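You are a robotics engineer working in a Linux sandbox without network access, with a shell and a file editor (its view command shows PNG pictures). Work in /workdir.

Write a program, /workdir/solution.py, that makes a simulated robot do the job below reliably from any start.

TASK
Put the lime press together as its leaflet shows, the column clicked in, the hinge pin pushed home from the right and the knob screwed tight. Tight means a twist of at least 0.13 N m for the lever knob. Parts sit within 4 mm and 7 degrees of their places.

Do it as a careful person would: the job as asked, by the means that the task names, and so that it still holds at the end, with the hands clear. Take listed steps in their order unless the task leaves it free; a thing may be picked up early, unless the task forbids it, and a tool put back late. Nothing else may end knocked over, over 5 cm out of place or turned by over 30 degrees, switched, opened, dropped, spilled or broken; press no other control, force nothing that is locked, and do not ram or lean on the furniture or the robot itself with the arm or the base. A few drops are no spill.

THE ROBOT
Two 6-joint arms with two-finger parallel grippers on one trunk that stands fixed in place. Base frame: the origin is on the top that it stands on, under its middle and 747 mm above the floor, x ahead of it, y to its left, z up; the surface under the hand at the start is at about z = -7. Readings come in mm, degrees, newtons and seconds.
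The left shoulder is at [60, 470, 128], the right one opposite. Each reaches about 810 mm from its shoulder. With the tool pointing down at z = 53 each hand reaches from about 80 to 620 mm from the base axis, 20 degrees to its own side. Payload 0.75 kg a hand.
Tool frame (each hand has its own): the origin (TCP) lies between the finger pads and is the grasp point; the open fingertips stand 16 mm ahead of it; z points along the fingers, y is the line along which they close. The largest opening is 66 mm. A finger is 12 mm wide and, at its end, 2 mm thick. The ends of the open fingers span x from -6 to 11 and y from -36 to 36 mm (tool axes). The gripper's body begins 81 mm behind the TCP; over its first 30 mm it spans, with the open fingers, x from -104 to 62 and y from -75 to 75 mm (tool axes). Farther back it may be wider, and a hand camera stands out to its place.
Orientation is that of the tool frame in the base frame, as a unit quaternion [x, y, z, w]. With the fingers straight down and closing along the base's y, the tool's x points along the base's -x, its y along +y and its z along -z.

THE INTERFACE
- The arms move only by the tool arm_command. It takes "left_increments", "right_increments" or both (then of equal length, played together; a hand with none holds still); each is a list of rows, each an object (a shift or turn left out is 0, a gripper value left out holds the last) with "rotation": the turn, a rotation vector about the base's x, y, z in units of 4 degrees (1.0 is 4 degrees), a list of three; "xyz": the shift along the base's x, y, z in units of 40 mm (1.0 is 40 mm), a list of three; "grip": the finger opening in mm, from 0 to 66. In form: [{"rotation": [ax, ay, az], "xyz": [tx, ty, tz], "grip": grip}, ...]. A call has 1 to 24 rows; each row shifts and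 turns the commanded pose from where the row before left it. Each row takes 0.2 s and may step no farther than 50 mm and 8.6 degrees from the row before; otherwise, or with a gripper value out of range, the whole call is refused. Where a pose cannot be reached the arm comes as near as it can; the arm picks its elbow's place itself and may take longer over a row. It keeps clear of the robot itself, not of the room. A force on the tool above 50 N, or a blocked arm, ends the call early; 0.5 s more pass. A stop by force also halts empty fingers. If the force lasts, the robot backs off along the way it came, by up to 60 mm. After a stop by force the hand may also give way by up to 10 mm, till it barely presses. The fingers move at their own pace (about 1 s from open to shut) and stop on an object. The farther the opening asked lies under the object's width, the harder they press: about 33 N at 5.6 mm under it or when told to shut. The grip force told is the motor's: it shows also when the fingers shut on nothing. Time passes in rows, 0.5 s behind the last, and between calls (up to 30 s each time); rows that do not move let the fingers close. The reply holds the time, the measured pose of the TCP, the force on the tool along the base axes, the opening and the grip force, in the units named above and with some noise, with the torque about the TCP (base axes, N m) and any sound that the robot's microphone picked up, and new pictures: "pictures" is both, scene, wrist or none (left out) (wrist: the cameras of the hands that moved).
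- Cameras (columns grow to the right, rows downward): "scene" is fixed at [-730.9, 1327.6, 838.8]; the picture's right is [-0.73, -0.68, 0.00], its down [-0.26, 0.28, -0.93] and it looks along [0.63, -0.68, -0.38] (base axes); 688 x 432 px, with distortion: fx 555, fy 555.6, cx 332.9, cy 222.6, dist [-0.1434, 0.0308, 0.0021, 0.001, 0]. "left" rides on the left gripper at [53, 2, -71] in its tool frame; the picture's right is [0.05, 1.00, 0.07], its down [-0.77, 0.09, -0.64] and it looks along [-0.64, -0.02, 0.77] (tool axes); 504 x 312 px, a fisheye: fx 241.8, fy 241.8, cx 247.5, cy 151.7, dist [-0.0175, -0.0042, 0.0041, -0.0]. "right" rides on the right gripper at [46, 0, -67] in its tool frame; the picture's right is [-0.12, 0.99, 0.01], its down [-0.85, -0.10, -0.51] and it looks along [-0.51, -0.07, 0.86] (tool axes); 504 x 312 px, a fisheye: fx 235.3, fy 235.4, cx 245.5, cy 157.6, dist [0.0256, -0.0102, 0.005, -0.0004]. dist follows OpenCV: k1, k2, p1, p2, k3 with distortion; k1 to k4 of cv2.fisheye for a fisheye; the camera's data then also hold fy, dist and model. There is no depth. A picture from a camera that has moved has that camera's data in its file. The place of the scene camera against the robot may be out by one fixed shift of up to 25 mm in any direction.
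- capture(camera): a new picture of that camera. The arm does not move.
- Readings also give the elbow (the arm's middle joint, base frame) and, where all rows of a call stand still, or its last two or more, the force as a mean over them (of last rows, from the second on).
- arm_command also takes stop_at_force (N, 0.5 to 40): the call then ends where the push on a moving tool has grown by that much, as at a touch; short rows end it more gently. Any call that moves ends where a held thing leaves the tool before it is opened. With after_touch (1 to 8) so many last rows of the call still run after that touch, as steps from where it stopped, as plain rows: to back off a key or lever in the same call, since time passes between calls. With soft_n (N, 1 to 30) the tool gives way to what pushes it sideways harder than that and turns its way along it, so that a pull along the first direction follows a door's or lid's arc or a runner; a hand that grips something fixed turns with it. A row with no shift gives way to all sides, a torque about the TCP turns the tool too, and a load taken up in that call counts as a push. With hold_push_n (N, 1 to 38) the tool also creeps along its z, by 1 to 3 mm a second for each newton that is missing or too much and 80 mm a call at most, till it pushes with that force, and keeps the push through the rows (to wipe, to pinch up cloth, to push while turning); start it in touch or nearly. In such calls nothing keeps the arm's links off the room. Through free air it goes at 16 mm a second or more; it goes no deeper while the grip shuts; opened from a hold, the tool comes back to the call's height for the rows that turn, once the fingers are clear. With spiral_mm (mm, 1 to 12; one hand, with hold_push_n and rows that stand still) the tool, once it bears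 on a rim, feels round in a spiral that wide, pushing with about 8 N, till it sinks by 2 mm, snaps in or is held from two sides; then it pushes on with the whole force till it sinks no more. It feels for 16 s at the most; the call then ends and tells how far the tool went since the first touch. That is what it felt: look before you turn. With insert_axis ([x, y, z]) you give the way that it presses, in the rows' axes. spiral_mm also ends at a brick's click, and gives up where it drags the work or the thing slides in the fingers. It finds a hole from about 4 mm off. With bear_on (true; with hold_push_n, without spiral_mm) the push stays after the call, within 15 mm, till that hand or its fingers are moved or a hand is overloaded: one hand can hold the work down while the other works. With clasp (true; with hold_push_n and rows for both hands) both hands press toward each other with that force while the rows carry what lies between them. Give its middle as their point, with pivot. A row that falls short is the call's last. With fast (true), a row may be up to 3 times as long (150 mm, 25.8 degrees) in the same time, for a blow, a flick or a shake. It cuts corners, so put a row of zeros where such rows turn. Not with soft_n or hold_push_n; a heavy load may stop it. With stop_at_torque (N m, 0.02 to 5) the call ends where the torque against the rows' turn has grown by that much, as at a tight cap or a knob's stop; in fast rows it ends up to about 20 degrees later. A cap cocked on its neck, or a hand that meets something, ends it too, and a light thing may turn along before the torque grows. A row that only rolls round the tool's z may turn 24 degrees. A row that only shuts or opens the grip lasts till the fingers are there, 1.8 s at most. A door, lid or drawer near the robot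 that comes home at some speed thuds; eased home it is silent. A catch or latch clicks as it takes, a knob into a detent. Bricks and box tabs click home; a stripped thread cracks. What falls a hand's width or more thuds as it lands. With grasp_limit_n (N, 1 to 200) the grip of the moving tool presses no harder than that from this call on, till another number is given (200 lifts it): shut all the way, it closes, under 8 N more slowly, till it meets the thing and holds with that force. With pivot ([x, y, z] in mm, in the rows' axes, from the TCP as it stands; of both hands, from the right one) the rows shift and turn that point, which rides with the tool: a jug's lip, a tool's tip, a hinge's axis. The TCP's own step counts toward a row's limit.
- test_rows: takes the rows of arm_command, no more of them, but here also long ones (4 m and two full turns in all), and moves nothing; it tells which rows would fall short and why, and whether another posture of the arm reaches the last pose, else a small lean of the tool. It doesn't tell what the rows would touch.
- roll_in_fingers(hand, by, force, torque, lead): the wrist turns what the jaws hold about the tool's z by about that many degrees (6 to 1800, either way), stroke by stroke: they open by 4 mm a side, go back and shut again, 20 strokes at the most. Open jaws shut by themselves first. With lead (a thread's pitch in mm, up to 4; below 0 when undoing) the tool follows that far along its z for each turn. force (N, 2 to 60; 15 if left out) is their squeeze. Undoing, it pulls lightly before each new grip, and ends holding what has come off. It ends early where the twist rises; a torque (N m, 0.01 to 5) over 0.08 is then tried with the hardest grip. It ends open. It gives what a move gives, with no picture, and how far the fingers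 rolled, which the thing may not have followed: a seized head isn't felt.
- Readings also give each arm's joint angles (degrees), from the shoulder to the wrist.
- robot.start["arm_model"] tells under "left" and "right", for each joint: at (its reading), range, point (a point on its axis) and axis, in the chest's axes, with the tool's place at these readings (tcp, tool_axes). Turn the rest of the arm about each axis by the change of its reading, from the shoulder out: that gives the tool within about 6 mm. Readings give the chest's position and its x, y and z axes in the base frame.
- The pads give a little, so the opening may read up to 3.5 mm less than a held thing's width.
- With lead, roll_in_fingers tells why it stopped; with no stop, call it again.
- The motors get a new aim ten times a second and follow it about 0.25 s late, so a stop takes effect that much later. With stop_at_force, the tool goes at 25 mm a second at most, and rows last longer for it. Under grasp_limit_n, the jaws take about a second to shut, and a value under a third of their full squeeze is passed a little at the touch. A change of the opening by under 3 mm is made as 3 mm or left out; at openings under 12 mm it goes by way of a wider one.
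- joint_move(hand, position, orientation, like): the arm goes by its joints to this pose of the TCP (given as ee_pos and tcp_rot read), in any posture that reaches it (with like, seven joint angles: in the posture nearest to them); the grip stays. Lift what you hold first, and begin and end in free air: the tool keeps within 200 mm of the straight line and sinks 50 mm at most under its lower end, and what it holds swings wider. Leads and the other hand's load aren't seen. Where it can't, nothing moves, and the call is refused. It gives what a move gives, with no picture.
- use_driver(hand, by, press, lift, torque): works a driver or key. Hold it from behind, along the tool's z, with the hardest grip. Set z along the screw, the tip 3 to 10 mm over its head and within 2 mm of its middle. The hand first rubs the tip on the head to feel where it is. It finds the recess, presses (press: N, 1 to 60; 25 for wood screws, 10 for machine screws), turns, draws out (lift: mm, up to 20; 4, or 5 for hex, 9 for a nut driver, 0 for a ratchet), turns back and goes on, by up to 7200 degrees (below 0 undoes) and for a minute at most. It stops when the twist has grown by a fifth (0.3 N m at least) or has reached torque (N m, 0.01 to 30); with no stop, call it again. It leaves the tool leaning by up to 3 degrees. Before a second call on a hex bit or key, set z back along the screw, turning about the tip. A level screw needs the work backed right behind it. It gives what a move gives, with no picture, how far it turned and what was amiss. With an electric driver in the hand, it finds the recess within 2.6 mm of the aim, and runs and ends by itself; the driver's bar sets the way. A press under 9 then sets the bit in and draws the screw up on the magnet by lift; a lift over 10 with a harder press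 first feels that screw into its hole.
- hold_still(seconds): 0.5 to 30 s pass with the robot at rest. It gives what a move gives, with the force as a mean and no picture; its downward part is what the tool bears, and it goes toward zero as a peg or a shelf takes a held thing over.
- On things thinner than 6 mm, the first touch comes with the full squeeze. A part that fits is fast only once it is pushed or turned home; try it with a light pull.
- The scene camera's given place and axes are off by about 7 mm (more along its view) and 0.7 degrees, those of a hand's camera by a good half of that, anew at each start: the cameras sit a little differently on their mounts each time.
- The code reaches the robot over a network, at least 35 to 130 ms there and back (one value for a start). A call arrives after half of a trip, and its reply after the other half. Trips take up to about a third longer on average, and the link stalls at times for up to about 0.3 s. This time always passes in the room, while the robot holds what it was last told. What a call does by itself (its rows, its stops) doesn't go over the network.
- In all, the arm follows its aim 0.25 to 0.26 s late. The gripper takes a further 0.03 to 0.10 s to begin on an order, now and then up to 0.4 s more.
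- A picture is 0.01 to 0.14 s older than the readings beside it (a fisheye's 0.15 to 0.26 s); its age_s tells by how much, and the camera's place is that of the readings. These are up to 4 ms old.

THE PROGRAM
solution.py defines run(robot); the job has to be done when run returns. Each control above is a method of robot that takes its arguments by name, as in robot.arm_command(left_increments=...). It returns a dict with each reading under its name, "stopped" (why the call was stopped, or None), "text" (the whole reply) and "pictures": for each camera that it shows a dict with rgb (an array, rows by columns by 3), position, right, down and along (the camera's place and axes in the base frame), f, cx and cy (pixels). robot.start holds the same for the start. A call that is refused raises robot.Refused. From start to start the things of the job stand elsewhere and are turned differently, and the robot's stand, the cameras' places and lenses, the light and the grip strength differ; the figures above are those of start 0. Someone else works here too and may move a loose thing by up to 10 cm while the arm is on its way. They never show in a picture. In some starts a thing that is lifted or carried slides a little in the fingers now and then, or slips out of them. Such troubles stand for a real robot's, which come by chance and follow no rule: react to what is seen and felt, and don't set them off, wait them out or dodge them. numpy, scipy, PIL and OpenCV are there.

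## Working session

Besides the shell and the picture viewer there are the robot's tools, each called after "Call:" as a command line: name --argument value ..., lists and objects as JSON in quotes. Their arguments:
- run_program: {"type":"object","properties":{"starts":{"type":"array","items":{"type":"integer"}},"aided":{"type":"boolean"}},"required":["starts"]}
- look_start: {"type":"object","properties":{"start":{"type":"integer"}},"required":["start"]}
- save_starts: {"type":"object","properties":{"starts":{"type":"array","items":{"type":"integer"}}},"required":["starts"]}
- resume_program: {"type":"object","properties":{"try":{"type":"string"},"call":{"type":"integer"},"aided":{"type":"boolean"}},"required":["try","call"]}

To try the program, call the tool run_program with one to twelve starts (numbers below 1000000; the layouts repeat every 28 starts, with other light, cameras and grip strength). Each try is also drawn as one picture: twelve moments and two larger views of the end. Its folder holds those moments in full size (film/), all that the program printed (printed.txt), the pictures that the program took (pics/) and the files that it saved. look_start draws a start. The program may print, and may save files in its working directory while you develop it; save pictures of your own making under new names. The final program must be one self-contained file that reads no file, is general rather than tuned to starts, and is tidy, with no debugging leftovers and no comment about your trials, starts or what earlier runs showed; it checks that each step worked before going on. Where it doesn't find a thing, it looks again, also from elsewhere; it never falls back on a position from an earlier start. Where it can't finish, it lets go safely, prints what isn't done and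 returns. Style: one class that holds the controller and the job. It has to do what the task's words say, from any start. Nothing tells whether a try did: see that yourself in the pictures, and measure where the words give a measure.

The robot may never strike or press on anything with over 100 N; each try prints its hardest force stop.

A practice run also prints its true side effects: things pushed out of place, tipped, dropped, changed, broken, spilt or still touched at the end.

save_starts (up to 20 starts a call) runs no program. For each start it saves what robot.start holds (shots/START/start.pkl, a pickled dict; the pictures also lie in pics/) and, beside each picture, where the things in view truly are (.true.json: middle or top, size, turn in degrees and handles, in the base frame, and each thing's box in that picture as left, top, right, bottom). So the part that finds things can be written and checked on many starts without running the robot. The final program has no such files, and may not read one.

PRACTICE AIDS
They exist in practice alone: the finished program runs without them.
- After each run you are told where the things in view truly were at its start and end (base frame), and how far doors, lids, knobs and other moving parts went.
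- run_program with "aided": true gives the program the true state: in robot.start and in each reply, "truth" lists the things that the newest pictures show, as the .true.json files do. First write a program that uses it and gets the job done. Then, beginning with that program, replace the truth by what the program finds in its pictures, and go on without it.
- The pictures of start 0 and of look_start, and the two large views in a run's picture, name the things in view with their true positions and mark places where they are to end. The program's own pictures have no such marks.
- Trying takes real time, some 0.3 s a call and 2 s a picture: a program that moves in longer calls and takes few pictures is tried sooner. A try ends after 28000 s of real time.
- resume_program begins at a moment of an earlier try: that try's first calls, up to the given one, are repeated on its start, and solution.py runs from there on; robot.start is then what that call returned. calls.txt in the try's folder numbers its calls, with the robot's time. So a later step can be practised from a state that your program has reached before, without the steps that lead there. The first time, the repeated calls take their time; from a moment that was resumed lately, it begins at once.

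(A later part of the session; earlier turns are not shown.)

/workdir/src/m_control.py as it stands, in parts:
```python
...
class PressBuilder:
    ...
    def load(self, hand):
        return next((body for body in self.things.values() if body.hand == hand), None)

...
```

```bash
cd /workdir && cat src/q_job.py && sed -n 480,640p src/p_handling.py
```

```text
    # ------------------------------------------------------------ the job

    def shift_part(self, name, move):
        if not move:
            raise RuntimeError(f"no hand can move the {name}")
        self.take(name, move)
        self.put_down(name, move.goal)

    def fetch(self, name):
        """Takes a part with a grip that suits its seat, if need be by way of another place or the other hand."""
        base, body = self.things["base"].pose, self.things[name]
        limit = self.fitting_cost(name, base, None) + DETOUR[name] + 1
        for _ in range(3):
            cloud = self.obstacles(without=[name])
            ways = self.ways(name, body.pose, cloud)
            move = self.best_move(name, ways, self.seat(name), cloud, True)
            aside = None if move and (move.cost < limit or self.in_line(name)) else self.move_aside(name, base)
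            if move and not (aside and aside.cost + aside.onward + DETOUR[name] < move.cost):
                self.take(name, move)
                body.spin = move.spin
                return
            if aside:
                self.shift_part(name, aside)
            elif self.turn_over(name, ways):
                return
        raise RuntimeError(f"no grip brings the {name} to its seat")

    def turn_over(self, name, ways):
        """Passes a part from hand to hand.  Returns whether it is then ready for its seat; else it is stood upright."""
        plan = self.best_pass(name, ways[:16])
        if plan:
            self.take(name, plan.giver)
            plan = self.best_pass(name, [self.way_held(name)])
        if not plan:
            raise RuntimeError(f"no hand can turn the {name} over")
        self.pass_on(name, plan)
        if plan.onward:
            self.things[name].spin = inverse(self.seat(name)) @ plan.onward.start
        else:
            self.set_down(name)
        return bool(plan.onward)

    def explore(self):
        """Finds all the parts, with another survey from other places while one is missing."""
        for swing in (0, 6, -6):
            views = self.survey(swing)
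            self.calibrate_on(views)
            self.find_surroundings(views)
            self.find_small_parts(views, [name for name in SEATS if name not in self.things])
            missing = [name for name in ("base", "rack", *SEATS) if name not in self.things]
            if not missing:
                return
        raise RuntimeError("can't find the " + ", the ".join(missing))

    def persist(self, name, step, *arguments):
        """Does a step with a part.  After a mishap it takes stock and tries again."""
        for attempt in range(ATTEMPTS):
            try:
                if attempt:
                    self.take_stock(name)
                return step(*arguments)
            except RuntimeError as trouble:
                if attempt == ATTEMPTS - 1:
                    raise
                print(f"Trying again, as {trouble}.")

    def take_stock(self, name):
        """Gets the hands clear, and finds out where the press and this part are."""
        if self.things[name].hand:
            self.set_down(name)
        for hand in HANDS:
            self.travel(hand, raised(hand, self.joints(hand), 60))
            self.travel(hand, PARKED[hand], OPEN)
        body, base = self.things[name], self.things["base"]
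        near, on_press = name != "base" and self.in_line(name, 45), inverse(base.pose) @ body.pose
        moved = not self.confirm(self.press_views(HANDS), "press", ON_TABLE, least=BEYOND_DOUBT)
        if moved:
            self.find_again("base")
            for part in self.done:
                self.things[part].pose = base.pose @ self.in_press(part)
        if near:
            body.pose = base.pose @ on_press
            views = self.close_views(name)
            near = self.find_guide(name, views) and self.find_on_guide(name, views, BEYOND_DOUBT)
        self.knob_on_stud = near and name == "knob"
        if name != "base" and not near:
            self.find_again(name)
        if moved and name == "column":
            self.place_base()

    def set_down(self, name):
        """Lets a held part go where it stays by itself; else draws it off the press and stands it on the table."""
        if name == "base" or self.threaded(name):
            self.let_go(self.things[name].hand)
            return
        if self.in_line(name):
            self.withdraw(name, self.depth(name) + 22, 6)
        self.park(OTHER[self.things[name].hand])
        move = self.move_aside(name, self.things["base"].pose)
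        if not move:
            raise RuntimeError(f"there is no place for the {name}")
        self.put_down(name, move.goal)

    def place_base(self):
        """Slides the base to where both arms can work on it, after clearing its way."""
        site = self.site_for_press()
        if self.on_brink("pin"):
            site.blocking = ["pin", *(name for name in site.blocking if name != "pin")]
        for name in site.blocking:
            self.persist(name, self.clear_away, name, site.path)
        self.slide_base(site.path)

    def on_brink(self, name):
        """Whether a part lies at the rack's edge, where the least jolt may set it rolling."""
        body = self.things[name]
        place = flat(apply(body.pose, [body.shape.core]))
        return under(self.things["rack"], place, 8)[0] and not under(self.things["rack"], place, -8)[0]

    def clear_away(self, name, path):
        self.shift_part(name, self.move_aside(name, path[-1], path))

    def fit_part(self, name):
        body = self.things[name]
        if not (name == "pin" and self.threaded(name) and self.off_seat(name)[0] < 0.62 * self.depth(name)):
            self.fetch(name)
        hand = body.hand
        if not self.threaded(name):
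            self.line_up(name)
            if name in LEDGES:
                self.enter(name)
            if name == "knob":
                self.start_knob(hand)
        if name == "pin":
            if hand:
                self.start_pin()
                self.back_press(OTHER[hand])
                self.drive_pin()
                self.let_go(hand)
            self.pinch_pin()
        elif name == "knob":
            self.screw_knob(hand)
            self.straighten_lever(hand)
            self.let_go(hand)
            self.inspect(name, hand)
        else:
            self.lower(name)
            if name == "column":
                self.click_column()
            self.let_go(hand)
            if name != "column":
                self.inspect(name, hand)
        self.done.append(name)
        self.adopt("press", self.things["base"].pose)

    def build(self):
        try:
            self.explore()
            self.persist("base", self.place_base)
            for name in SEATS:
                self.persist(name, self.fit_part, name)
            print("The lime press is put together.")
        except (RuntimeError, self.robot.Refused) as trouble:
            print(f"Giving up, as {trouble}.  Not fitted:", ", ".join(name for name in SEATS if name not in self.done))
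        self.clear_hands()

    def clear_hands(self):
        for hand in HANDS:
            try:
                for name in [name for name, body in self.things.items() if body.hand == hand]:
                    self.set_down(name)
                self.park(hand)
            except (RuntimeError, self.robot.Refused) as trouble:
                print(f"The {hand} hand isn't clear, as {trouble}.")


def run(robot):
    PressBuilder(robot).build()
            raise RuntimeError("no hand can back the press")
        tool = min(options, key=lambda option: option[0])[1]
        self.set_grip(hand, 0)
        self.travel(hand, joints_for(hand, shift(*18 * way) @ tool))
        self.advance(hand, shift(*2 * way) @ tool, -way, step=4, patience=10)
        self.note_lead(hand)

    def drive_pin(self):
        """Twists the tight pin half way through the hinge under a push, which the other hand answers.

        The lever follows the pin, so the pin is also what holds the lever's hole in line with the column's.
        """
        hand, way, nose = self.things["pin"].hand, self.way_in("pin"), shift(*self.nose("pin"))
        other, needed, depths = OTHER[hand], self.off_seat("pin")[0] - 0.5 * self.depth("pin"), [0.0, 0.0]
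        in_line = shift(*step_between(self.seat("pin"), self.things["base"].pose @ self.in_press("pin"))[:3])
        starts = {arm: self.tool(arm) for arm in HANDS}

        def went(arm):
            return (apply(self.tool(arm), PAD) - apply(starts[arm], PAD)) @ way

        def lag(arm):
            return norm(forward(arm, self.aim[arm])[:3, 3] - self.reply[arm + "_ee_pos"])

        for count, angle in enumerate((0, 5, 10, 5, 0, -5, -10, -5) * 20):
            twisted = in_line @ nose @ from_six(np.r_[0, 0, 0, angle * way]) @ inverse(nose) @ starts[hand]
            ahead = went(hand) + depths[-1] - depths[-2] - in_line[:3, 3] @ way
            stopped = self.nudge(hand, shift(*ahead * way) @ twisted)
            for arm, force in ((other, -0.7), (hand, 0.8)) if count < 10 and max(map(lag, HANDS)) < 45 else ():
                harder = self.pressing(arm, force * way, apply(self.tool(arm), PAD))
                stopped = stopped or self.command(arm, [self.aim[arm] + harder])
            depths.append(went(hand) - went(other))
            stalled = count > 40 and depths[-1] - depths[-33] < 0.7
            if stopped or stalled or abs(went(other)) > 12 or depths[-1] > needed:
                break
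        for share in (1 / 5, 1 / 4, 1 / 3, 1 / 2, 1):
            for arm in HANDS:
                at_ease = read_joints(self.reply, arm) + self.lead[arm]
                self.command(arm, [self.aim[arm] + share * (at_ease - self.aim[arm])])
        self.glide(other, shift(*25 * way) @ self.tool(other))

    def pinch_pin(self):
        """Squeezes the pin home between two fingertips, which at last stay above the hole that it comes out of."""
        lever, head, rise = self.things["lever"], self.scale * PIN_HEAD, self.scale * 5.8
        home = head + 2 * self.scale * CHEEK_Y
        grips = [shift(z=self.scale * HINGE_Z) @ turn("y", tilt) @ turn("z", side) @ DOWN @ shift(*-TIP)
                 for tilt in range(-45, 46, 15) for side in (0, 180)]
        for _ in range(6):
            tools = [lever.pose @ shift(y=(head + self.off_seat("pin")[0]) / 2) @ grip @ shift(z=-rise)
                     for grip in grips]
            cloud = self.obstacles(without=["pin"])
            (_, index), hand = min(((easiest(hand, tools, UP, OPEN, cloud, self.table), hand) for hand in HANDS),
                                   key=lambda option: option[0][0])
            if index is None:
                break
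            self.park(OTHER[hand])
            self.travel(hand, joints_for(hand, tools[index] @ shift(z=-25)), OPEN)
            views = [self.look(hand)]
            self.refit(views, {"lever": ON_TABLE})
            if not self.find_on_guide("pin", views) or home + self.off_seat("pin")[0] > OPEN - 4:
                raise RuntimeError("the pin hasn't gone in")
            out = self.off_seat("pin")[0]
            last = out < 0.55 * self.depth("pin")
            tool = lever.pose @ shift(y=(head + out) / 2 - 1) @ grips[index] @ shift(z=-rise if last else 2)
            self.advance(hand, tool, tool[:3, 2], step=5)
            self.set_grip(hand, 0, grasp_limit_n=200)
            self.wait(3)
            excess = self.opening(hand) - home
            self.let_go(hand)
            if excess > -1.5:
                self.adopt("pin", self.seat("pin") @ shift(-excess))
            if abs(excess) < 1.5:
                return
            rise += 1.5 * np.sign(excess) * last
        raise RuntimeError("the pin isn't home")

    def roll(self, hand, angle, pace):
        """Rolls the wrist to this angle, and returns the twist that the fingers then give."""
        aim = self.aim[hand]
        self.command(hand, list(np.linspace(aim, np.r_[aim[:5], angle], int(2 + abs(angle - aim[5]) / pace))[1:]))
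        return -self.tool(hand)[:3, 2] @ self.reply[hand + "_torque"]

    def stroke(self, hand, angles, squeeze, enough):
        """Takes the knob anew and turns it through the wrist's angles till the twist is enough.  Returns the twists."""
        knob, twists = self.things["knob"], []
        self.set_grip(hand, knob.pinch.width + 16)
        self.roll(hand, angles[0], 23)
        for _ in range(2):
            guesses = [shift(*at_height(9 * 1j ** k, 0)) @ knob.pose for k in range(4)]
            if not self.confirm([self.look(hand)], "knob", ON_STUD, guesses):
                raise RuntimeError("the knob isn't where it was")
            here = self.tool(hand)
            goal = knob.pose @ turn("z", heading(-here[:3, 0] @ knob.pose[:3, :3])) @ knob.pinch.tool
            if norm(step_between(here, goal)[:3]) < 2:
                break
            self.nudge(hand, goal)
        self.set_grip(hand, 0, grasp_limit_n=squeeze)
        knob.hand, place = hand, knob.pose
        self.adopt("knob", place)
        self.nudge(hand, shift(z=-1) @ self.tool(hand))
        for angle in angles[1:]:
            twists.append(self.roll(hand, angle, 11))
            if twists[-1] > enough:
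                break
        self.roll(hand, self.aim[hand][5] - max(twists[-1], 0) / JOINT_STIFFNESS[5], 11)
        knob.hand, knob.pose = None, place
        return twists

    def start_knob(self, hand):
        """Sets the knob on its stud, and gives it the first turn, which makes it stay there."""
        self.feed("knob", 0, 1.5, 3.5)
        self.knob_on_stud = True
        self.park(OTHER[hand])
        self.set_grip(hand, 0, grasp_limit_n=10)
        self.roll(hand, 165, 11)

    def screw_knob(self, hand):
        """Runs the knob down with a grip so light that it slips before the press turns, and tightens it."""
        self.open_fingers(hand)
        self.adopt("knob", shift(z=self.off_seat("knob")[0]) @ self.seat("knob"))
        snug, squeeze = False, 20
        for count in range(18):
            if snug or self.stroke(hand, [-165, *np.linspace(-155, 165, 10)], 10, 0.1)[-1] > 0.1 or count > 8:
                twists = self.stroke(hand, np.arange(0, 25, 2), squeeze, 3 * TIGHT)
                if max(twists) > 3 * TIGHT or sorted(twists)[-3] > 1.8 * TIGHT:
                    return
                snug = np.mean(twists[-5:]) > 0.1
                squeeze += 5 if snug else 0
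        raise RuntimeError("the knob doesn't get tight")

    def straighten_lever(self, hand):
        """Takes the lever, which the twist has swung aside, back to the middle of its play by the knob."""
        self.set_grip(hand, 0, grasp_limit_n=8)
        for _ in range(3):
            views = self.press_views([OTHER[hand]] * 2)
            if self.confirm(views, "press", ON_TABLE) and self.find_guide("knob", views):
                across = self.things["base"].pose[:3, 1]
                back = -self.scale * STUD_X * (self.things["lever"].pose[:3, 0] @ across) * across
                if norm(back) < 2.5:
                    return
                self.advance(hand, shift(*back) @ self.tool(hand), unit(back), step=2, patience=12)
                self.note_lead(hand)
```

```bash
cd /workdir && ls runs | tail -40; cat dev/whole.py | tail -60; cat dev/build.py
```

```text
076_start186
077_start187
077_start188
077_start189
077_start190
077_start191
077_start192
077_start193
077_start194
077_start195
077_start196
077_start197
077_start198
078_start199
078_start200
078_start201
078_start202
078_start50015
078_start50016
078_start50017
078_start50018
078_start50019
078_start50020
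078_start50021
078_start50022
079_start50021
080_start50021
081_start50021
082_start50023
082_start50024
082_start50025
082_start50026
082_start50027
082_start50028
082_start50029
082_start50030
082_start50031
082_start50032
082_start50033
082_start50034
import sys; sys.path.insert(0,'/workdir/dev')
from harness import *
def run(robot):
    c=Dev(robot);guarded(c,c.build)
import glob,re
s=''.join(open(f).read() for f in sorted(glob.glob('/workdir/src/*.py')))
s=s.replace('self.fitted = fit(','fit(')
s=re.sub(r'\n{4,}','\n\n\n',s)
open('/workdir/solution.py','w').write(s)
compile(s,'solution.py','exec')
print(len(s.splitlines()),'lines;',sum(len(l)>120 for l in s.splitlines()),'long')
```

```bash
cd /workdir && ls runs/082_start50034 runs/077_start190 | head -80; cat runs/082_start50034/printed.txt; tail -60 runs/082_start50034/calls.txt | cut -c1-220; cat dev/harness.py
```

```text
runs/077_start190:
calls.pkl
calls.txt
film
film.png
log.txt
pics
printed.txt
solution.py
state_145.pkl
state_180.pkl
state_269.pkl
state_323.pkl
state_418.pkl
state_475.pkl
state_54.pkl
state_540.pkl
state_620.pkl
state_699.pkl
state_765.pkl
state_83.pkl
state_888.pkl
state_column_180.pkl
state_column_lined_213.pkl
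state_column_taken_195.pkl
state_cone_474.pkl
state_cone_lined_515.pkl
state_cone_taken_496.pkl
state_cup_268.pkl
state_cup_lined_302.pkl
state_cup_taken_282.pkl
state_end.pkl
state_funnel_417.pkl
state_funnel_lined_452.pkl
state_funnel_taken_431.pkl
state_head_619.pkl
state_head_lined_651.pkl
state_head_taken_633.pkl
state_holder_322.pkl
state_holder_lined_356.pkl
state_holder_taken_337.pkl
state_knob_887.pkl
state_knob_lined_921.pkl
state_knob_taken_902.pkl
state_lever_698.pkl
state_lever_lined_730.pkl
state_lever_taken_712.pkl
state_pin_763.pkl
state_pin_lined_798.pkl
state_pin_taken_779.pkl
state_spring_539.pkl
state_spring_lined_572.pkl
state_spring_taken_553.pkl
state_stock_130.pkl
state_survey.pkl
v

runs/082_start50034:
calls.txt
film
film.png
pics
printed.txt
solution.py
Trying again, as the base has slipped out of the fingers.
Trying again, as the left arm was stopped: stopped in row 1 (right hand): the held thing left the tool; the commanded pose is now the measured one.
Trying again, as the base doesn't slide.
The lime press is put together.
1322 1699.8 s arm_command
1323 1701.2 s arm_command
1324 1702.5 s arm_command
1325 1704.0 s arm_command
1326 1705.4 s arm_command
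1327 1706.7 s arm_command
1328 1708.1 s arm_command
1329 1709.5 s arm_command
1330 1710.8 s arm_command
1331 1711.6 s arm_command
1332 1713.0 s arm_command
1333 1715.2 s arm_command
1334 1716.2 s hold_still
1335 1716.3 s capture
1336 1717.1 s arm_command
1337 1718.2 s hold_still
1338 1718.2 s capture
1339 1720.0 s arm_command
1340 1720.8 s arm_command
1341 1721.5 s arm_command
1342 1722.3 s arm_command
1343 1723.1 s arm_command
1344 1723.9 s arm_command
1345 1725.1 s arm_command
1346 1729.7 s arm_command
1347 1730.8 s hold_still
1348 1730.9 s capture
1349 1733.3 s arm_command
1350 1734.4 s hold_still
1351 1734.5 s capture
1352 1735.9 s arm_command
1353 1736.7 s arm_command
1354 1737.4 s arm_command
1355 1738.2 s arm_command
1356 1740.6 s arm_command
1357 1741.7 s hold_still
1358 1741.7 s capture
1359 1744.0 s arm_command
1360 1745.0 s hold_still
1361 1745.1 s capture
1362 1746.5 s arm_command
1363 1747.3 s arm_command
1364 1748.0 s arm_command
1365 1750.2 s arm_command
1366 1751.3 s hold_still
1367 1751.3 s capture
1368 1753.5 s arm_command
1369 1754.6 s hold_still
1370 1754.7 s capture
1371 1756.1 s arm_command
1372 1757.5 s arm_command
1373 1758.8 s arm_command
1374 1760.4 s arm_command
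1375 1761.5 s hold_still
1376 1761.6 s capture
1377 1764.0 s arm_command
1378 1765.0 s hold_still
1379 1765.1 s capture
1380 1770.0 s arm_command
1381 1774.0 s arm_command
"""Development wrapper: counts calls, logs them, saves states and fits."""
import lib,traceback
from lib import *
BUDGET=[2000]
class Spy:
    def __init__(s,r,n=0): s.r=r;s.start=r.start;s.Refused=r.Refused;s.n=n;s.log=[];s.truth={}
    def __getattr__(s,k):
        def f(**kw):
            if len(s.log)>=BUDGET[0] or os.path.exists('/workdir/dev/STOP'): raise KeyError('budget')
            rep=getattr(s.r,k)(**kw);s.n+=1;s.log.append((s.n,k,kw,{a:b for a,b in rep.items() if a not in('pictures','text') and (a!='truth' or k=='capture')}))
            for t in rep.get('truth') or []: s.truth[NAMES.get(t['name'],t['name'])]=t
            if rep.get('stopped'): say(s.n,'STOPPED',rep['stopped'])
            if rep.get('heard'): say(s.n,'HEARD',rep['heard'])
            return rep
        return f
_out=None
def say(*a):
    global _out
    if _out is None: _out=open('log.txt','a')
    print(*[np.round(x,2) if isinstance(x,(float,np.ndarray)) else x for x in a],file=_out,flush=True)
def raw(v): return Record(**{**{k:x for k,x in vars(v).items() if k not in('image','clear')},'rgb':os.getcwd()+f'/v/{v.n}.png'})
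class Dev(PressBuilder):
    def __init__(s,robot,state=None):
        if robot: os.makedirs('v',exist_ok=True);lib.print=lambda *a:(say(s.robot.n,'!!',*a))
        if state is None: super().__init__(Spy(robot))
        else: s.restore(pickle.load(open(state,'rb')) if isinstance(state,str) else state);s.robot=Spy(robot,s.n) if robot else None;s.reply=robot.start if robot else s.last
    def state(s):
        d={k:x for k,x in vars(s).items() if k not in('robot','reply','things','shots','fitted','quiet')}
        d['things']={n:Record(**{**vars(b),'shape':None}) for n,b in s.things.items()};d['n']=s.robot.n;d['truth']=s.robot.truth;d['last']={a:b for a,b in s.reply.items() if a not in('pictures','truth')};return pickle.loads(pickle.dumps(d))
    def restore(s,d):
        s.failed_grips=[];s.refuted=[];s.knob_on_stud=False;s.stopped=None;s.posts=[];s.clicked="column" in d["done"];vars(s).update(d)
        for n,b in s.things.items(): b.shape=s.shape(n)
    def save(s,tag): pickle.dump(s.state(),open(f'state_{tag}.pkl','wb'));say('==',tag,'call',s.robot.n,'t',s.reply['time'],'cpu',round(time.process_time()))
    def look(s,h):
        v=super().look(h);v.n=s.robot.n;cv2.imwrite(f'v/{v.n}.png',v.rgb[...,::-1]);pickle.dump(raw(v),open(f'v/{v.n}.pkl','wb'));return v
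    def measure(s,views,spreads,*a,**k):
        keep=lib.fit;got=[];lib.fit=lambda *x:got.extend(keep(*x))
        try: B=super().measure(views,spreads,*a,**k)
        finally: lib.fit=keep
        if s.robot:
            s.shots.append((views,spreads,a,B,got))
            if not s.quiet: s.note(s.state(),*s.shots.pop())
        return B
    shots=[];quiet=False
    def note(s,st,views,spreads,a,B,got,tag=''):
        f=f'v/m{s.robot.n:04d}'
        while os.path.exists(f+'.pkl'): f+='b'
        pickle.dump((st,[raw(v) for v in views],spreads,a,[b.pose for b in B]+[v.pose for v in got]),open(f+'.pkl','wb'))
        ch=lambda n,b:to_six(inverse(b.about)@b.pose@inverse(st['things']['base' if n=='press' else n].pose)@b.about).round(1)
        say(s.robot.n,'m'+tag,*[f'{n} s{b.support:.2f}/{b.seen:.0f} {ch(n,b)}' for n,b in zip(spreads,B)])
    def confirm(s,views,name,*a,**k):
        if not s.robot: return super().confirm(views,name,*a,**k)
        st=s.state();s.quiet=True;s.shots=[]
        try: r=super().confirm(views,name,*a,**k)
        finally: s.quiet=False
        P=s.things['base' if name=='press' else name].pose
        s.note(st,*max(s.shots,key=lambda x:x[3][0].support+np.allclose(x[3][0].pose,P)),str(len(s.shots))+('' if r else 'NO'));s.shots=[];return r
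    def advance(s,hand,goal,*a,**k):
        n=s.robot.n;r=super().advance(hand,goal,*a,**k);e=step_between(s.tool(hand),goal);say(s.robot.n,f'adv {r:.1f} n{s.robot.n-n}',e[:3].round(1),f'r{norm(e[3:]):.1f} F',np.round(s.reply[hand+'_force']).astype(int));return r
    def set_grip(s,hand,*a,**k):
        r=super().set_grip(hand,*a,**k);a[0]<1 and say(s.robot.n,'grip',s.opening(hand),s.reply[hand+'_gripper_force']);return r
    def explore(s):
        super().explore();say('scale',s.scale,'table',s.table,*[f'{n[:3]}{b.support*100:.0f}' for n,b in s.things.items()]);s.save('survey')
    def site_for_press(s):
        r=super().site_for_press();say('site',r.path[-1][:2,3],heading(r.path[-1][:2,0]),r.blocking,len(r.path),r.cost);return r
    def grasp(s,n,w,*a):
        say(s.robot.n,'# grasp',n,w.hand,f'c{w.cost:.1f}',to_six(w.grip.tool).round());s.save(f'{s.robot.n}');super().grasp(n,w,*a)
    def fit_part(s,n): s.save(f'{n}_{s.robot.n}');super().fit_part(n);say(s.robot.n,'## fitted',n,s.robot.n)
    def line_up(s,n): s.save(f'{n}_taken_{s.robot.n}');super().line_up(n);s.save(f'{n}_lined_{s.robot.n}')
    def take_stock(s,n): s.save(f'stock_{s.robot.n}');super().take_stock(n)
    def drive_pin(s):
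        h=s.things['pin'].hand;o=OTHER[h];k=len(s.robot.log);way=s.way_in('pin');f=s.reply;B=s.things['base'].pose
        say(s.robot.n,'drive',np.array(s.off_seat('pin')),'lever',(step_between(B@s.in_press('pin'),s.seat('pin'))[:3]@B[:3,:3]).round(1))
        try: super().drive_pin()
        finally:
            R=[r for n,_,kw,r in s.robot.log[k:]];w=lambda r,a:(np.array(r[a+'_ee_pos'])-f[a+'_ee_pos'])@way
            say(s.robot.n,'drove',*[f"{w(r,h)-w(r,o):.0f}/{-way@r[h+'_force']:.0f},{way@r[o+'_force']:.0f}" for r in R[:-10][::-max(3,len(R)//12)][::-1]],f'b{w(R[-2],o):.0f}')
    def stroke(s,*a): r=super().stroke(*a);say(s.robot.n,'stroke',np.array(r));return r
def guarded(c,f):
    try: f()
    except Exception: say('!! CRASH','\n'.join(l[:160] for l in traceback.format_exc(-4).split('\n')[1:] if l.strip(' ^~')))
    c.save('end');pickle.dump(c.robot.log,open('calls.pkl','wb'))
def view(v,e):
    if isinstance(v,str): v=pickle.load(open(v,'rb'))
    if isinstance(v.rgb,str): v.rgb=cv2.imread(v.rgb)[...,::-1].copy()
    return prepare(v,e)
def shot(path):
    st,V,spreads,a,poses=pickle.load(open(path,'rb'));c=Dev(None,st);return c,[view(v,c.errors) for v in V],spreads,a,poses
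def survey_views(run):
    d=f'/workdir/runs/{run}';c=Dev(None,d+'/state_survey.pkl');N=sorted(int(os.path.basename(f)[:-4]) for f in glob.glob(d+'/v/[0-9]*.pkl'))
    return c,[view(f'{d}/v/{n}.pkl',c.errors) for n in N if n<=c.n][-17:]
def begin(robot):
    """the saved state among those named in dev/arg that suits the moment resumed"""
    best=None
    for pat in open('/workdir/dev/arg').read().split():
        for f in glob.glob('/workdir/runs/'+pat):
            x=pickle.load(open(f,'rb'));st=x if isinstance(x,dict) else x[0]
            e=sum(norm(np.subtract(st['last'][h+'_ee_pos'],robot.start[h+'_ee_pos'])) for h in HANDS)+abs(st['last']['time']-robot.start['time'])/50-len(f)/1e4
            if best is None or e<best[0]: best=e,f,x,st
    e,f,x,st=best;BUDGET[0]=min(BUDGET[0],400);c=Dev(robot,st);c.robot.truth=st['truth'];say('from',f[14:],e)
    if not isinstance(x,dict):
        for k,p in zip(x[2],x[4]): c.adopt(k,p)
    return c
```

```bash
cd /workdir && cat src/m_control.py
```

```text
# ---------------------------------------------------------------- the controller and the job

OPEN = 66.0
# The share of a shape's edges that has to be borne out: for a closer look, from afar, from close by, after a mishap,
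# and to end a search.
FAINT, SURE, CLEAR, BEYOND_DOUBT, PLAINLY = 0.3, 0.35, 0.4, 0.5, 0.6
LIFT = 40.0
TIGHT = 0.13
ATTEMPTS = 8
# The cost of putting a part down once more; it is high for those that tip easily.
DETOUR = {**dict.fromkeys(SEATS, 4.0), "column": 30.0, "funnel": 12.0, "lever": 10.0, "pin": 6.0}
# By how much a fit may shift and turn a thing.
IN_HAND, AT_REST, IN_SEAT = (1.5, 0.25, 1.5, 0.2, 3, 0.2), (3, 3, 1, 1, 1, 3), (1, 1, 1.5, 1, 1, 1)
ON_TABLE, IN_PLAY, LOOSE = (3, 3, 1, 0.1, 0.1, 1.5), (1.5, 1.5, 1, 0.4, 0.4, 0.5), (3, 3, 3, 3, 3, 3)
ON_COLUMN, ON_STUD = (3, 3, 1, 0.2, 1, 3), (3, 3, 1.5, 0.1, 0.1, 0.1)
PECKS = ((0, 0), (0, 0), (0.8, 0), (-0.8, 0), (0, 0), (0, 1), (0, -1), (1.4, 0), (-1.4, 0))
JOINT_PLAY = np.array([0.12, 0.75, 0.3, 0.15, 0.25, 0.15])
# In N m for a degree.
JOINT_STIFFNESS = np.array([0.8, 5, 4.2, 0.9, 0.75, 0.18])
JOINT_SAG = np.array([0, 0.5, 0, 0, 0.4, 0])
PARKED = {"left": np.array([-15.0, -35, 100, 0, 90, 0]), "right": np.array([10.0, -35, 100, 0, 90, 0])}
SURVEY = {
    "left": [(-10, 15, 55, 0, 115, 65), (-70, 15, 75, 45, 75, 105), (-70, -5, 95, 40, 65, 110),
             (-80, -15, 95, 25, 110, 25), (-70, 0, 85, -15, 90, -95), (-25, 5, 75, -30, 100, -75),
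             (-15, -25, 110, -50, 85, -115)],
    "right": [(60, 5, 70, 5, 115, 25), (35, 15, 75, 50, 55, 100), (5, -25, 110, 35, 105, 75),
              (70, -45, 115, 15, 100, 90), (45, -35, 115, -10, 115, 20), (0, -20, 95, -10, 110, -105),
              (40, -15, 105, -20, 60, -120), (70, 5, 70, -25, 85, -120)]}


class PressBuilder:
    """Drives the robot through the job.  A step that can't go on raises RuntimeError."""

    def __init__(self, robot):
        self.robot, self.reply, self.stopped, self.clicked = robot, robot.start, None, False
        self.aim = {hand: read_joints(self.reply, hand) for hand in HANDS}
        self.slack = {hand: np.zeros(6) for hand in HANDS}
        self.lead = {hand: np.zeros(6) for hand in HANDS}
        self.mount = {hand: inverse(read_tool(self.reply, hand)) @ camera_pose(self.reply["pictures"][hand])
                      for hand in HANDS}
        self.errors = np.zeros(24)
        self.table, self.scale = 190.0, 1.0
        self.things, self.clutter, self.done = {}, np.zeros((0, 3)), ["base"]
        self.failed_grips, self.refuted, self.knob_on_stud = [], [], False

    # ------------------------------------------------------------ readings

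    def joints(self, hand):
        return read_joints(self.reply, hand) + self.errors[ERROR_SLOT[hand]][:6]

    def tool(self, hand):
        return forward(hand, self.joints(hand))

    def opening(self, hand):
        return self.reply[hand + "_opening"]

    def load(self, hand):
        return next((body for body in self.things.values() if body.hand == hand), None)

    def obstacles(self, hand=None, without=()):
        """Points on everything in the way; with a hand, its load is left out and the other arm is included."""
        clouds = [apply(body.pose, body.shape.cloud) for name, body in self.things.items()
                  if name not in without and (hand is None or body.hand != hand)]
        if hand:
            clouds.append(arm_cloud(OTHER[hand], self.joints(OTHER[hand])))
        return np.ascontiguousarray(np.concatenate([fixture_cloud(), self.clutter, *clouds]).T)

    # ------------------------------------------------------------ moving

    def take_reply(self, reply):
        self.reply, sound = reply, str(reply.get("heard"))
        self.stopped = reply["stopped"] or next((why for key, why in reply.items() if "out of reach" in key), None)
        self.clicked = "snap" in sound or "click" in sound or (self.clicked and "pop" not in sound)
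        for name, body in self.things.items():
            if body.hand:
                body.pose = self.tool(body.hand) @ body.grip
                if "left the tool" in str(reply["stopped"]) or self.opening(body.hand) < 0.85 * body.pinch.width - 4:
                    self.aim[body.hand], body.hand = read_joints(reply, body.hand), None
                    raise RuntimeError(f"the {name} has slipped out of the fingers")

    def command(self, hand, aims, grip=None, **options):
        """Aims the arm at these postures, one in each row.  Returns why it stopped early, or None."""
        for first in range(0, len(aims), 24):
            rows = self.rows(hand, aims[first:first + 24])
            if grip is not None and not first:
                rows[0]["grip"] = float(np.clip(grip, 0, OPEN))
            self.take_reply(self.robot.arm_command(**{hand + "_increments": rows}, **options))
            if self.stopped:
                self.aim[hand], self.lead[hand] = read_joints(self.reply, hand), -JOINT_SAG
                return self.stopped
        return None

    def rows(self, hand, aims):
        """Takes the aim through these postures, and returns the rows that do so."""
        rows = []
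        for aim in aims:
            step = step_between(forward(hand, self.aim[hand]), forward(hand, aim))
            rows.append({"xyz": (step[:3] / 40).tolist(), "rotation": (step[3:] / 4).tolist()})
            self.slack[hand] = np.clip(self.slack[hand] + aim - self.aim[hand], -JOINT_PLAY, JOINT_PLAY)
            self.aim[hand] = aim
        return rows

    def travel(self, hand, goal, grip=None):
        """Takes the arm to a posture on a path that keeps clear of everything."""
        if goal is None:
            raise RuntimeError(f"the {hand} arm can't reach its place")
        if joint_distance(self.joints(hand), goal) < 15 and grip is None:
            return
        cloud, load = self.obstacles(hand), self.load(hand)
        opening = max(self.opening(hand), grip or 0)

        def room(q):
            own = arm_room(hand, q, opening, cloud, self.table)
            return min(own, part_room(load.shape, forward(hand, q) @ load.grip, cloud, self.table)) if load else own

        start = self.joints(hand)
        route = find_route(hand, start, goal, room, 26) or find_route(hand, start, goal, room, 14)
        if not route:
            raise RuntimeError(f"the {hand} arm has no free path")
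        aims = [q - self.errors[ERROR_SLOT[hand]][:6] - JOINT_SAG for q in route]
        aims[0] = self.aim[hand] = np.clip(self.aim[hand], aims[0] - JOINT_PLAY - 0.6, aims[0] + JOINT_PLAY + 0.6)
        if self.command(hand, paced(hand, aims, 36 if load else 47) + aims[-1:], grip):
            raise RuntimeError(f"the {hand} arm was stopped: {self.stopped}")
        self.note_lead(hand)

    def park(self, hand):
        self.travel(hand, PARKED[hand])

    def nudge(self, hand, tool, pace=10.0, press=0.0):
        """Shifts the aim by as much as the tool lies off this pose, and by the press, taking up the joints' play."""
        posture = joints_for(hand, tool)
        if posture is None:
            raise RuntimeError(f"the {hand} arm can't reach its place")
        change = posture - self.joints(hand) + press
        take_up = (np.sign(change) * JOINT_PLAY - self.slack[hand]) * np.minimum(np.abs(change) / 0.15, 0.8)
        start = self.aim[hand] + take_up
        return self.command(hand, paced(hand, [start, start + change], pace))

    def pressing(self, hand, force, point):
        """The change of aim that makes the soft arm press with this force at the point."""
        wrench = np.r_[np.degrees(force), np.cross(point - self.tool(hand)[:3, 3], force)] / 1000
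        return wrench @ jacobian(hand, self.joints(hand)) / JOINT_STIFFNESS

    def glide(self, hand, goal):
        """Moves the tool straight to near the goal."""
        here = self.tool(hand)
        step = step_between(here, goal)
        for share in np.linspace(0, 1, int(2 + norm(step[:3]) / 50))[1:]:
            if self.nudge(hand, stepped(here, share * step), 14):
                raise RuntimeError(f"the {hand} arm was stopped: {self.stopped}")

    def advance(self, hand, goal, way, point=None, step=3.0, patience=6.0, steer=1.0):
        """Feeds the tool along the way to the goal, and steers the point that it carries onto its line.

        Gives up when the aim has run ahead by the patience, in mm.  Returns how far short of the goal it ended.
        """
        offset = np.eye(4) if point is None else shift(*apply(inverse(self.tool(hand)), point))
        lag = 0.0
        while True:
            here = self.tool(hand) @ offset
            miss = step_between(here, goal @ offset)
            left = miss[:3] @ way
            if left < 1 or lag > patience or (lag and -way @ self.reply[hand + "_force"] > 15):
                return left
            ahead, aside = min(step, 0.7 * left + 0.4), miss[:3] - left * way
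            wish = np.r_[ahead * way + steer * aside * np.clip(norm(aside), 0.5, 0.9),
                         miss[3:] * np.clip(norm(miss[3:]), 0.6, 0.9)]
            if self.nudge(hand, stepped(here, wish) @ inverse(offset)):
                return left
            went = ((self.tool(hand) @ offset)[:3, 3] - here[:3, 3]) @ way
            lag = max(lag + ahead - 1.6 * max(went, 0), 0.0)

    def feel_round(self, hand, way):
        """Lets the tool seek a hole in a spiral."""
        if not self.command(hand, [self.aim[hand]] * 2, hold_push_n=3, spiral_mm=3, insert_axis=way.tolist()):
            self.aim[hand] = read_joints(self.reply, hand) + self.lead[hand]
        self.relax(hand)

    def relax(self, hand):
        """Takes the aim back to where the arm is, so that it no longer presses on anything."""
        self.command(hand, paced(hand, [self.aim[hand], read_joints(self.reply, hand) + self.lead[hand]], 12))
        self.slack[hand] = np.zeros(6)

    def note_lead(self, hand):
        """Notes how far the aim leads the arm while that touches nothing."""
        self.lead[hand] = self.aim[hand] - self.slack[hand] - read_joints(self.reply, hand)

    def wait(self, seconds):
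        self.take_reply(self.robot.hold_still(seconds=seconds))

    def set_grip(self, hand, opening, **options):
        self.command(hand, [self.aim[hand]] * 3, opening, **options)
```

```bash
cd /workdir && cat > dev/t64.py <<'E'
import sys; sys.path.insert(0,'/workdir/dev')
from harness import *
r='runs/077_start190'
st=pickle.load(open(r+'/state_end.pkl','rb'))
for n in ('base','column','lever','knob','pin'): print(st['truth'][n])
E
python3 dev/t64.py; for r in 077_start190 077_start191 077_start192; do echo == $r; tail -22 runs/$r/log.txt | cut -c1-200; done
```

```text
{'name': 'lime press base', 'centre': [280.0, -18.0, 38.0], 'size': [112.0, 163.0, 88.0], 'yaw': 10.0, 'tilt': 0, 'foot_top_z': [-6.0, 82.0]}
{'name': 'press column', 'centre': [271.0, 32.0, 136.0], 'size': [14.0, 20.0, 169.0], 'yaw': 10.0, 'tilt': 0, 'foot_top_z': [51.0, 220.0]}
{'name': 'press lever', 'centre': [284.0, -40.0, 210.0], 'size': [24.0, 174.0, 50.0], 'yaw': 10.0, 'tilt': 2, 'foot_top_z': [182.0, 237.0]}
{'name': 'lever knob', 'centre': [297.0, -115.0, 235.0], 'size': [33.0, 33.0, 30.0], 'yaw': 93.0, 'tilt': 2, 'foot_top_z': [220.0, 251.0]}
{'name': 'hinge pin', 'centre': [275.0, 33.0, 211.0], 'size': [47.0, 18.0, 18.0], 'yaw': 10.0, 'tilt': 35, 'foot_top_z': [198.0, 224.0]}
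== 077_start190
1028 m1 knob s0.77/59 [ 0.2  0.   0.   0.  -0.  -0. ]
1029 grip 31.7 8.6
1041 stroke [ 0.07  0.07  0.03 -0.02  0.02  0.04  0.02  0.01  0.03  0.04]
1045 m1 knob s0.79/60 [-0.3  0.2 -1.1  0.  -0.  -0. ]
1048 m1 knob s0.79/59 [-0.  -0.3 -0.   0.  -0.  -0. ]
1049 grip 31.5 9.6
1061 stroke [ 0.02  0.04  0.03  0.05 -0.01  0.04 -0.    0.03  0.05  0.01]
1065 m1 knob s0.79/59 [ 0.1 -0.7 -0.9  0.  -0.  -0. ]
1066 grip 31.7 9.7
1074 stroke [0.06 0.02 0.05 0.03 0.02 0.14]
1078 m1 knob s0.73/57 [-1.6 -0.3 -1.3 -0.  -0.  -0. ]
1081 m1 knob s0.79/62 [ 0.  -0.1  0.3 -0.  -0.  -0. ]
1083 grip 31.4 18.8
1089 stroke [0.18 0.22 0.36 0.53]
1090 grip 31.7 7.6
1097 m2 press s0.53/965 [ 1.1  0.1  1.1  0.1  0.  -0.2]
1097 m6 lever s0.57/330 [-2.4 -3.7 -2.4 -0.2  0.2 -0.4]
1107 m1 lever s0.62/260 [-0.3  0.6 -0.2  0.1  0.7  0.8]
1107 m1 knob s0.79/73 [ 0.1 -0.7  1.2 -0.3 -0.2 -0.1]
1107 ## fitted knob 1107
1107 !! The lime press is put together.
== end call 1109 t 1379.0 cpu 128
== 077_start191
1040 stroke [-0.01  0.01  0.05  0.03  0.04  0.01  0.04  0.03  0.04  0.02]
1044 m1 knob s0.75/67 [-0.3  0.3 -0.9  0.  -0.  -0. ]
1045 grip 30.5 9.3
1054 stroke [0.01 0.02 0.03 0.02 0.05 0.03 0.23]
1058 m1 knob s0.79/67 [-2.4  0.6 -1.1 -0.   0.   0. ]
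1061 m1 knob s0.79/67 [-0.  -0.2  0.1  0.   0.   0. ]
1062 grip 30.5 18.7
1075 stroke [0.18 0.33 0.37 0.33 0.29 0.3  0.24 0.3  0.34 0.38 0.47]
1076 grip 30.2 7.8
1083 m2 press s0.56/713 [ 0.5  0.7  0.8 -0.1  0.2 -0.3]
1083 m1 lever s0.62/258 [-0.9 -5.3 -1.   0.1  0.8 -3.8]
1088 adv 1.0 n5 [ 0.8 -0.5 -0.4] r0.2 F [-4 -3  0]
1096 m2 press s0.56/710 [ 0.1 -0.2  0.2  0.   0.1  0.1]
1096 m1 lever s0.60/237 [-0.9  2.8 -0.   0.1 -0.1  2.2]
1098 adv 0.2 n2 [ 0.1 -0.2 -0.3] r0.1 F [-6 -5 -1]
1106 m2 press s0.56/714 [-0.   0.2  0.1 -0.   0.1  0.1]
1106 m5 lever s0.60/228 [ 0.3  2.   0.2 -0.  -0.1  1.7]
1116 m5 lever s0.55/319 [ 1.7  3.2 -0.2  0.2 -0.   2.5]
1116 m1 knob s0.80/75 [ 0.3  0.3  0.1 -0.2  0.2  0. ]
1116 ## fitted knob 1116
1116 !! The lime press is put together.
== end call 1118 t 1540.9 cpu 135
== 077_start192
1147 grip 31.1 9.3
1159 stroke [-0.02 -0.01 -0.02  0.02  0.02  0.04  0.06  0.02  0.02  0.05]
1163 m1 knob s0.77/60 [-0.1 -0.4 -1.4  0.   0.  -0. ]
1166 m1 knob s0.77/64 [-0.1  0.1 -0.1 -0.   0.   0. ]
1168 grip 31.1 8.7
1180 stroke [ 0.02  0.03  0.02  0.02  0.    0.    0.03 -0.02  0.04  0.05]
1184 m1 knob s0.76/64 [ 0.2  0.1 -0.9  0.   0.  -0. ]
1187 m1 knob s0.79/63 [-0.1  0.  -0.4  0.   0.  -0. ]
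1189 grip 30.8 8.7
1198 stroke [0.   0.02 0.03 0.01 0.01 0.05 0.22]
1202 m1 knob s0.78/61 [1.  2.2 0.1 0.  0.  0. ]
1205 m1 knob s0.73/63 [ 0.2 -0.3  0.3  0.   0.   0. ]
1207 grip 31.1 18.2
1215 stroke [0.22 0.28 0.27 0.35 0.36 0.41]
1216 grip 30.8 8.0
1224 m2 press s0.58/800 [-0.6  0.4 -0.3 -0.1 -0.2 -0.4]
1224 m5 lever s0.57/245 [-0.1  0.7 -0.9  0.1  0.  -0.2]
1233 m5 lever s0.57/312 [-0.8 -0.1 -0.1  0.1 -0.   0.8]
1233 m1 knob s0.76/69 [-0.6  0.9  1.  -0.   0.  -0. ]
1233 ## fitted knob 1233
1233 !! The lime press is put together.
== end call 1235 t 1668.8 cpu 152
```

```bash
cd /workdir && cat src/n_seeing.py | sed -n 1,420p
```

```text
    # ------------------------------------------------------------ finding things

    def look(self, hand):
        """A view from the hand's camera, taken with the arm at rest."""
        self.wait(0.5)
        picture = self.robot.capture(camera=hand)["pictures"][hand]
        return prepare(Record(hand=hand, joints=read_joints(self.reply, hand), opening=self.opening(hand),
                              mount=self.mount[hand], lens=lens_of(picture), rgb=picture["rgb"]), self.errors)

    def survey(self, swing=0.0):
        """Views of the whole table; with a swing of the arms they are taken from other places."""
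        views = []
        for hand in HANDS:
            self.travel(hand, PARKED[hand], OPEN)
        for hand in HANDS:
            for posture in [*(np.array(SURVEY[hand]) + swing * np.eye(6)[0]), PARKED[hand]]:
                if arm_room(hand, posture, OPEN, self.obstacles(hand), self.table) > 20:
                    self.travel(hand, posture)
                    views.append(self.look(hand))
        return views

    def shape(self, name):
        return part_shape(name, 1.0 if name == "leaflet" else self.scale)

    def on_table(self, pose):
        return shift(*pose[:2, 3], self.table) @ turn("z", heading(pose[:2, 0]))

    def free_places(self, name, area, step):
        """Places in the area that no other thing takes up, with the levels that a part would lie on there."""
        places = lattice(*area, step).ravel()
        spots = [at_height(places, self.table)]
        across_blocks = [("rack", 25), ("rack", 40)] if name == "column" else []
        for other, height in (("rack", RACK_TOP), ("base", PLATE_TOP), *across_blocks):
            if other in self.things and other != name:
                spots.append(at_height(places[under(self.things[other], places, 4)], self.table + self.scale * height))
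        spots = np.concatenate(spots)
        taken = KDTree(fixture_cloud() if name == "pin" else np.r_[self.clutter, fixture_cloud()])
        spots = spots[taken.query(spots + 12 * UP, distance_upper_bound=16)[0] > 15]
        for other, body in self.things.items():
            for corners in body.shape.cells.corners if other != name else ():
                local = apply(inverse(body.pose), spots + 6 * UP)
                spots = spots[((local < corners.min(axis=0)) | (local > corners.max(axis=0))).any(axis=1)]
        return flat(spots), spots[:, 2]

    def rated(self, name, views, found):
        """Bodies fitted to the poses that a search found, the likeliest first."""
        others, bodies = [body for other, body in self.things.items() if other != name], []
        for score, pose in found:
            tipped = pose[2, 2] < 0.98
            lean = 7 if tipped or name in ("pin", "lever", "funnel") else 1
            body = body_of(self.shape(name), pose, np.array([5, 5, 1.5 + lean / 2, lean, lean, 6 + 6 * tipped]))
            fit(views, [body], others, (4, 2, 1) if tipped else (2, 1) if name in SEATS else (6, 3, 1.5))
            if name == "knob":
                body.pose = turned_by_hole(views, body)
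            body.merit = body.support + min(score, 0.7) / 2
            bodies.append(body)
        return sorted(bodies, key=lambda body: -body.merit)

    def sightings(self, name, views, area=WORK_AREA, tipped=False):
        """Where in the area a part may stand upright, or lie in any other way."""
        shape, rests, found = self.shape(name), resting_poses(name, self.scale), []
        bare = blanked(views, [body for other, body in self.things.items() if other == "leaflet"])
        screens = [body for other, body in self.things.items() if other == "rack"]
        for rest in rests[1:] if tipped else rests[:1]:
            step = 8 if name == "base" else 5 if tipped and name not in TONES else 4
            places, levels = self.free_places(name, area, step)
            if name in TONES:
                core = at_height(places, levels + apply(rest, shape.core)[2])
                likely = tone_share(views, core, TONES[name], screens) > (0.55 if TONES[name] == GREEN else 0.4)
                places, levels = places[likely], levels[likely]
            if name == "column" and not tipped:
                levels[:] = self.table + self.scale * RACK_TOP
            if name == "funnel" and not tipped and "rack" in self.things:
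                seat = apply(self.things["rack"].pose, self.scale * FUNNEL_IN_RACK)
                places, levels = np.r_[places, flat(seat)], np.r_[levels, seat[2]]
            upright = abs(rest[2, 2]) > 0.98
            yaws = ([0] if upright and name in ROUND else [0, 45, 90, 135] if upright and name == "column"
                    else np.arange(0, 360, 4 if shape.radius > 60 else 10 if name == "pin" else 20))
            if len(places):
                found += search(bare, shape, rest, TONES.get(name, STEEL), places, levels, yaws, step, screens)
        return self.rated(name, views, sorted(found, key=lambda item: -item[0])[:10])

    def keep(self, name, bodies):
        if bodies and bodies[0].support > CLEAR:
            self.things[name] = bodies[0]

    def calibrate_on(self, views):
        """Finds the arms' errors, the table's height and the size of the press, and with them its green parts."""
        fingers = [finger_sight([view for view in views if view.hand == hand]) for hand in HANDS]
        errors = calibrate(np.zeros(24), [], [], fingers, blurs=(12, 8, 4, 2, 1))[0]
        links = link_views([prepare(view, errors) for view in views])
        self.errors = calibrate(errors, views, links, fingers, blurs=(20, 8, 3, 1.2, 0.7))[0]
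        self.table, self.scale, self.things = -4.0, 1.0, {}
        for names, blurs in ((("base",), (5, 2.5, 1.2)), (("holder", "head"), (2, 1, 0.7))):
            for name in names:
                for body in self.sightings(name, views)[:1]:
                    if name == "base" or (body.support > SURE and abs(body.pose[2, 3] - self.table) < 5):
                        self.things[name], body.pose = body, self.on_table(body.pose)
            self.errors, rise, growth = calibrate(self.errors, views, links, fingers, [*self.things.values()], blurs)
            self.table, self.scale = self.table + rise, self.scale * growth
            for name, body in self.things.items():
                body.shape = self.shape(name)

    def find_surroundings(self, views):
        """Finds the leaflet, the rack with the column, and all coloured things that are no part of the job."""
        places = lattice(*WORK_AREA, 14).ravel()
        for name, tone, yaws in (("leaflet", BRIGHT, np.arange(-30, 31, 3)), ("rack", WOOD, np.arange(0, 360, 6))):
            found = search(views, self.shape(name), np.eye(4), tone, places, np.full(len(places), self.table), yaws, 14)
            self.keep(name, self.rated(name, views, found))
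        if "rack" in self.things:
            seat = self.things["rack"].pose @ shift(*self.scale * COLUMN_IN_RACK)
            self.keep("column", self.rated("column", views, [(0.5, seat), (0.5, seat @ turn("z", 90))]))
        self.keep("lever", self.sightings("lever", views))
        places = lattice(WORK_AREA[0], WORK_AREA[1] + 200j, 6)
        vivid = tone_share(blanked(views, self.things.values()), at_height(places.ravel(), self.table + 30), VIVID)
        vivid = ndimage.binary_fill_holes(vivid.reshape(places.shape) > 0.6)
        for body in self.things.values():
            vivid &= ~under(body, places, 15)
        # Small patches are only colours mirrored in steel.
        patches = ndimage.label(ndimage.binary_opening(vivid))[0]
        places = places[ndimage.binary_dilation((patches > 0) & (np.bincount(patches.ravel())[patches] > 55))]
        self.clutter = np.concatenate([at_height(places, self.table + z) for z in (15, 35, 57)])

    def find_small_parts(self, views, names):
        """Gives these parts the places that suit them best together; one that stands nowhere may lie tipped."""

        def worth(choice):
            cores = [apply(body.pose, body.shape.core) for body in choice if body]
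            apart = all(norm(a - b) > 20 for a, b in itertools.combinations(cores, 2))
            return apart * sum(body.merit for body in choice if body)

        for kinds, least in (((False,), CLEAR), ((False, True), SURE)):
            missing = [name for name in names if name not in self.things]
            options = [[body for tipped in kinds for body in self.sightings(name, views, tipped=tipped)
                        if body.support > least] + [None] for name in missing]
            best = max(itertools.product(*options), key=worth)
            self.things.update({name: body for name, body in zip(missing, best) if body})
```

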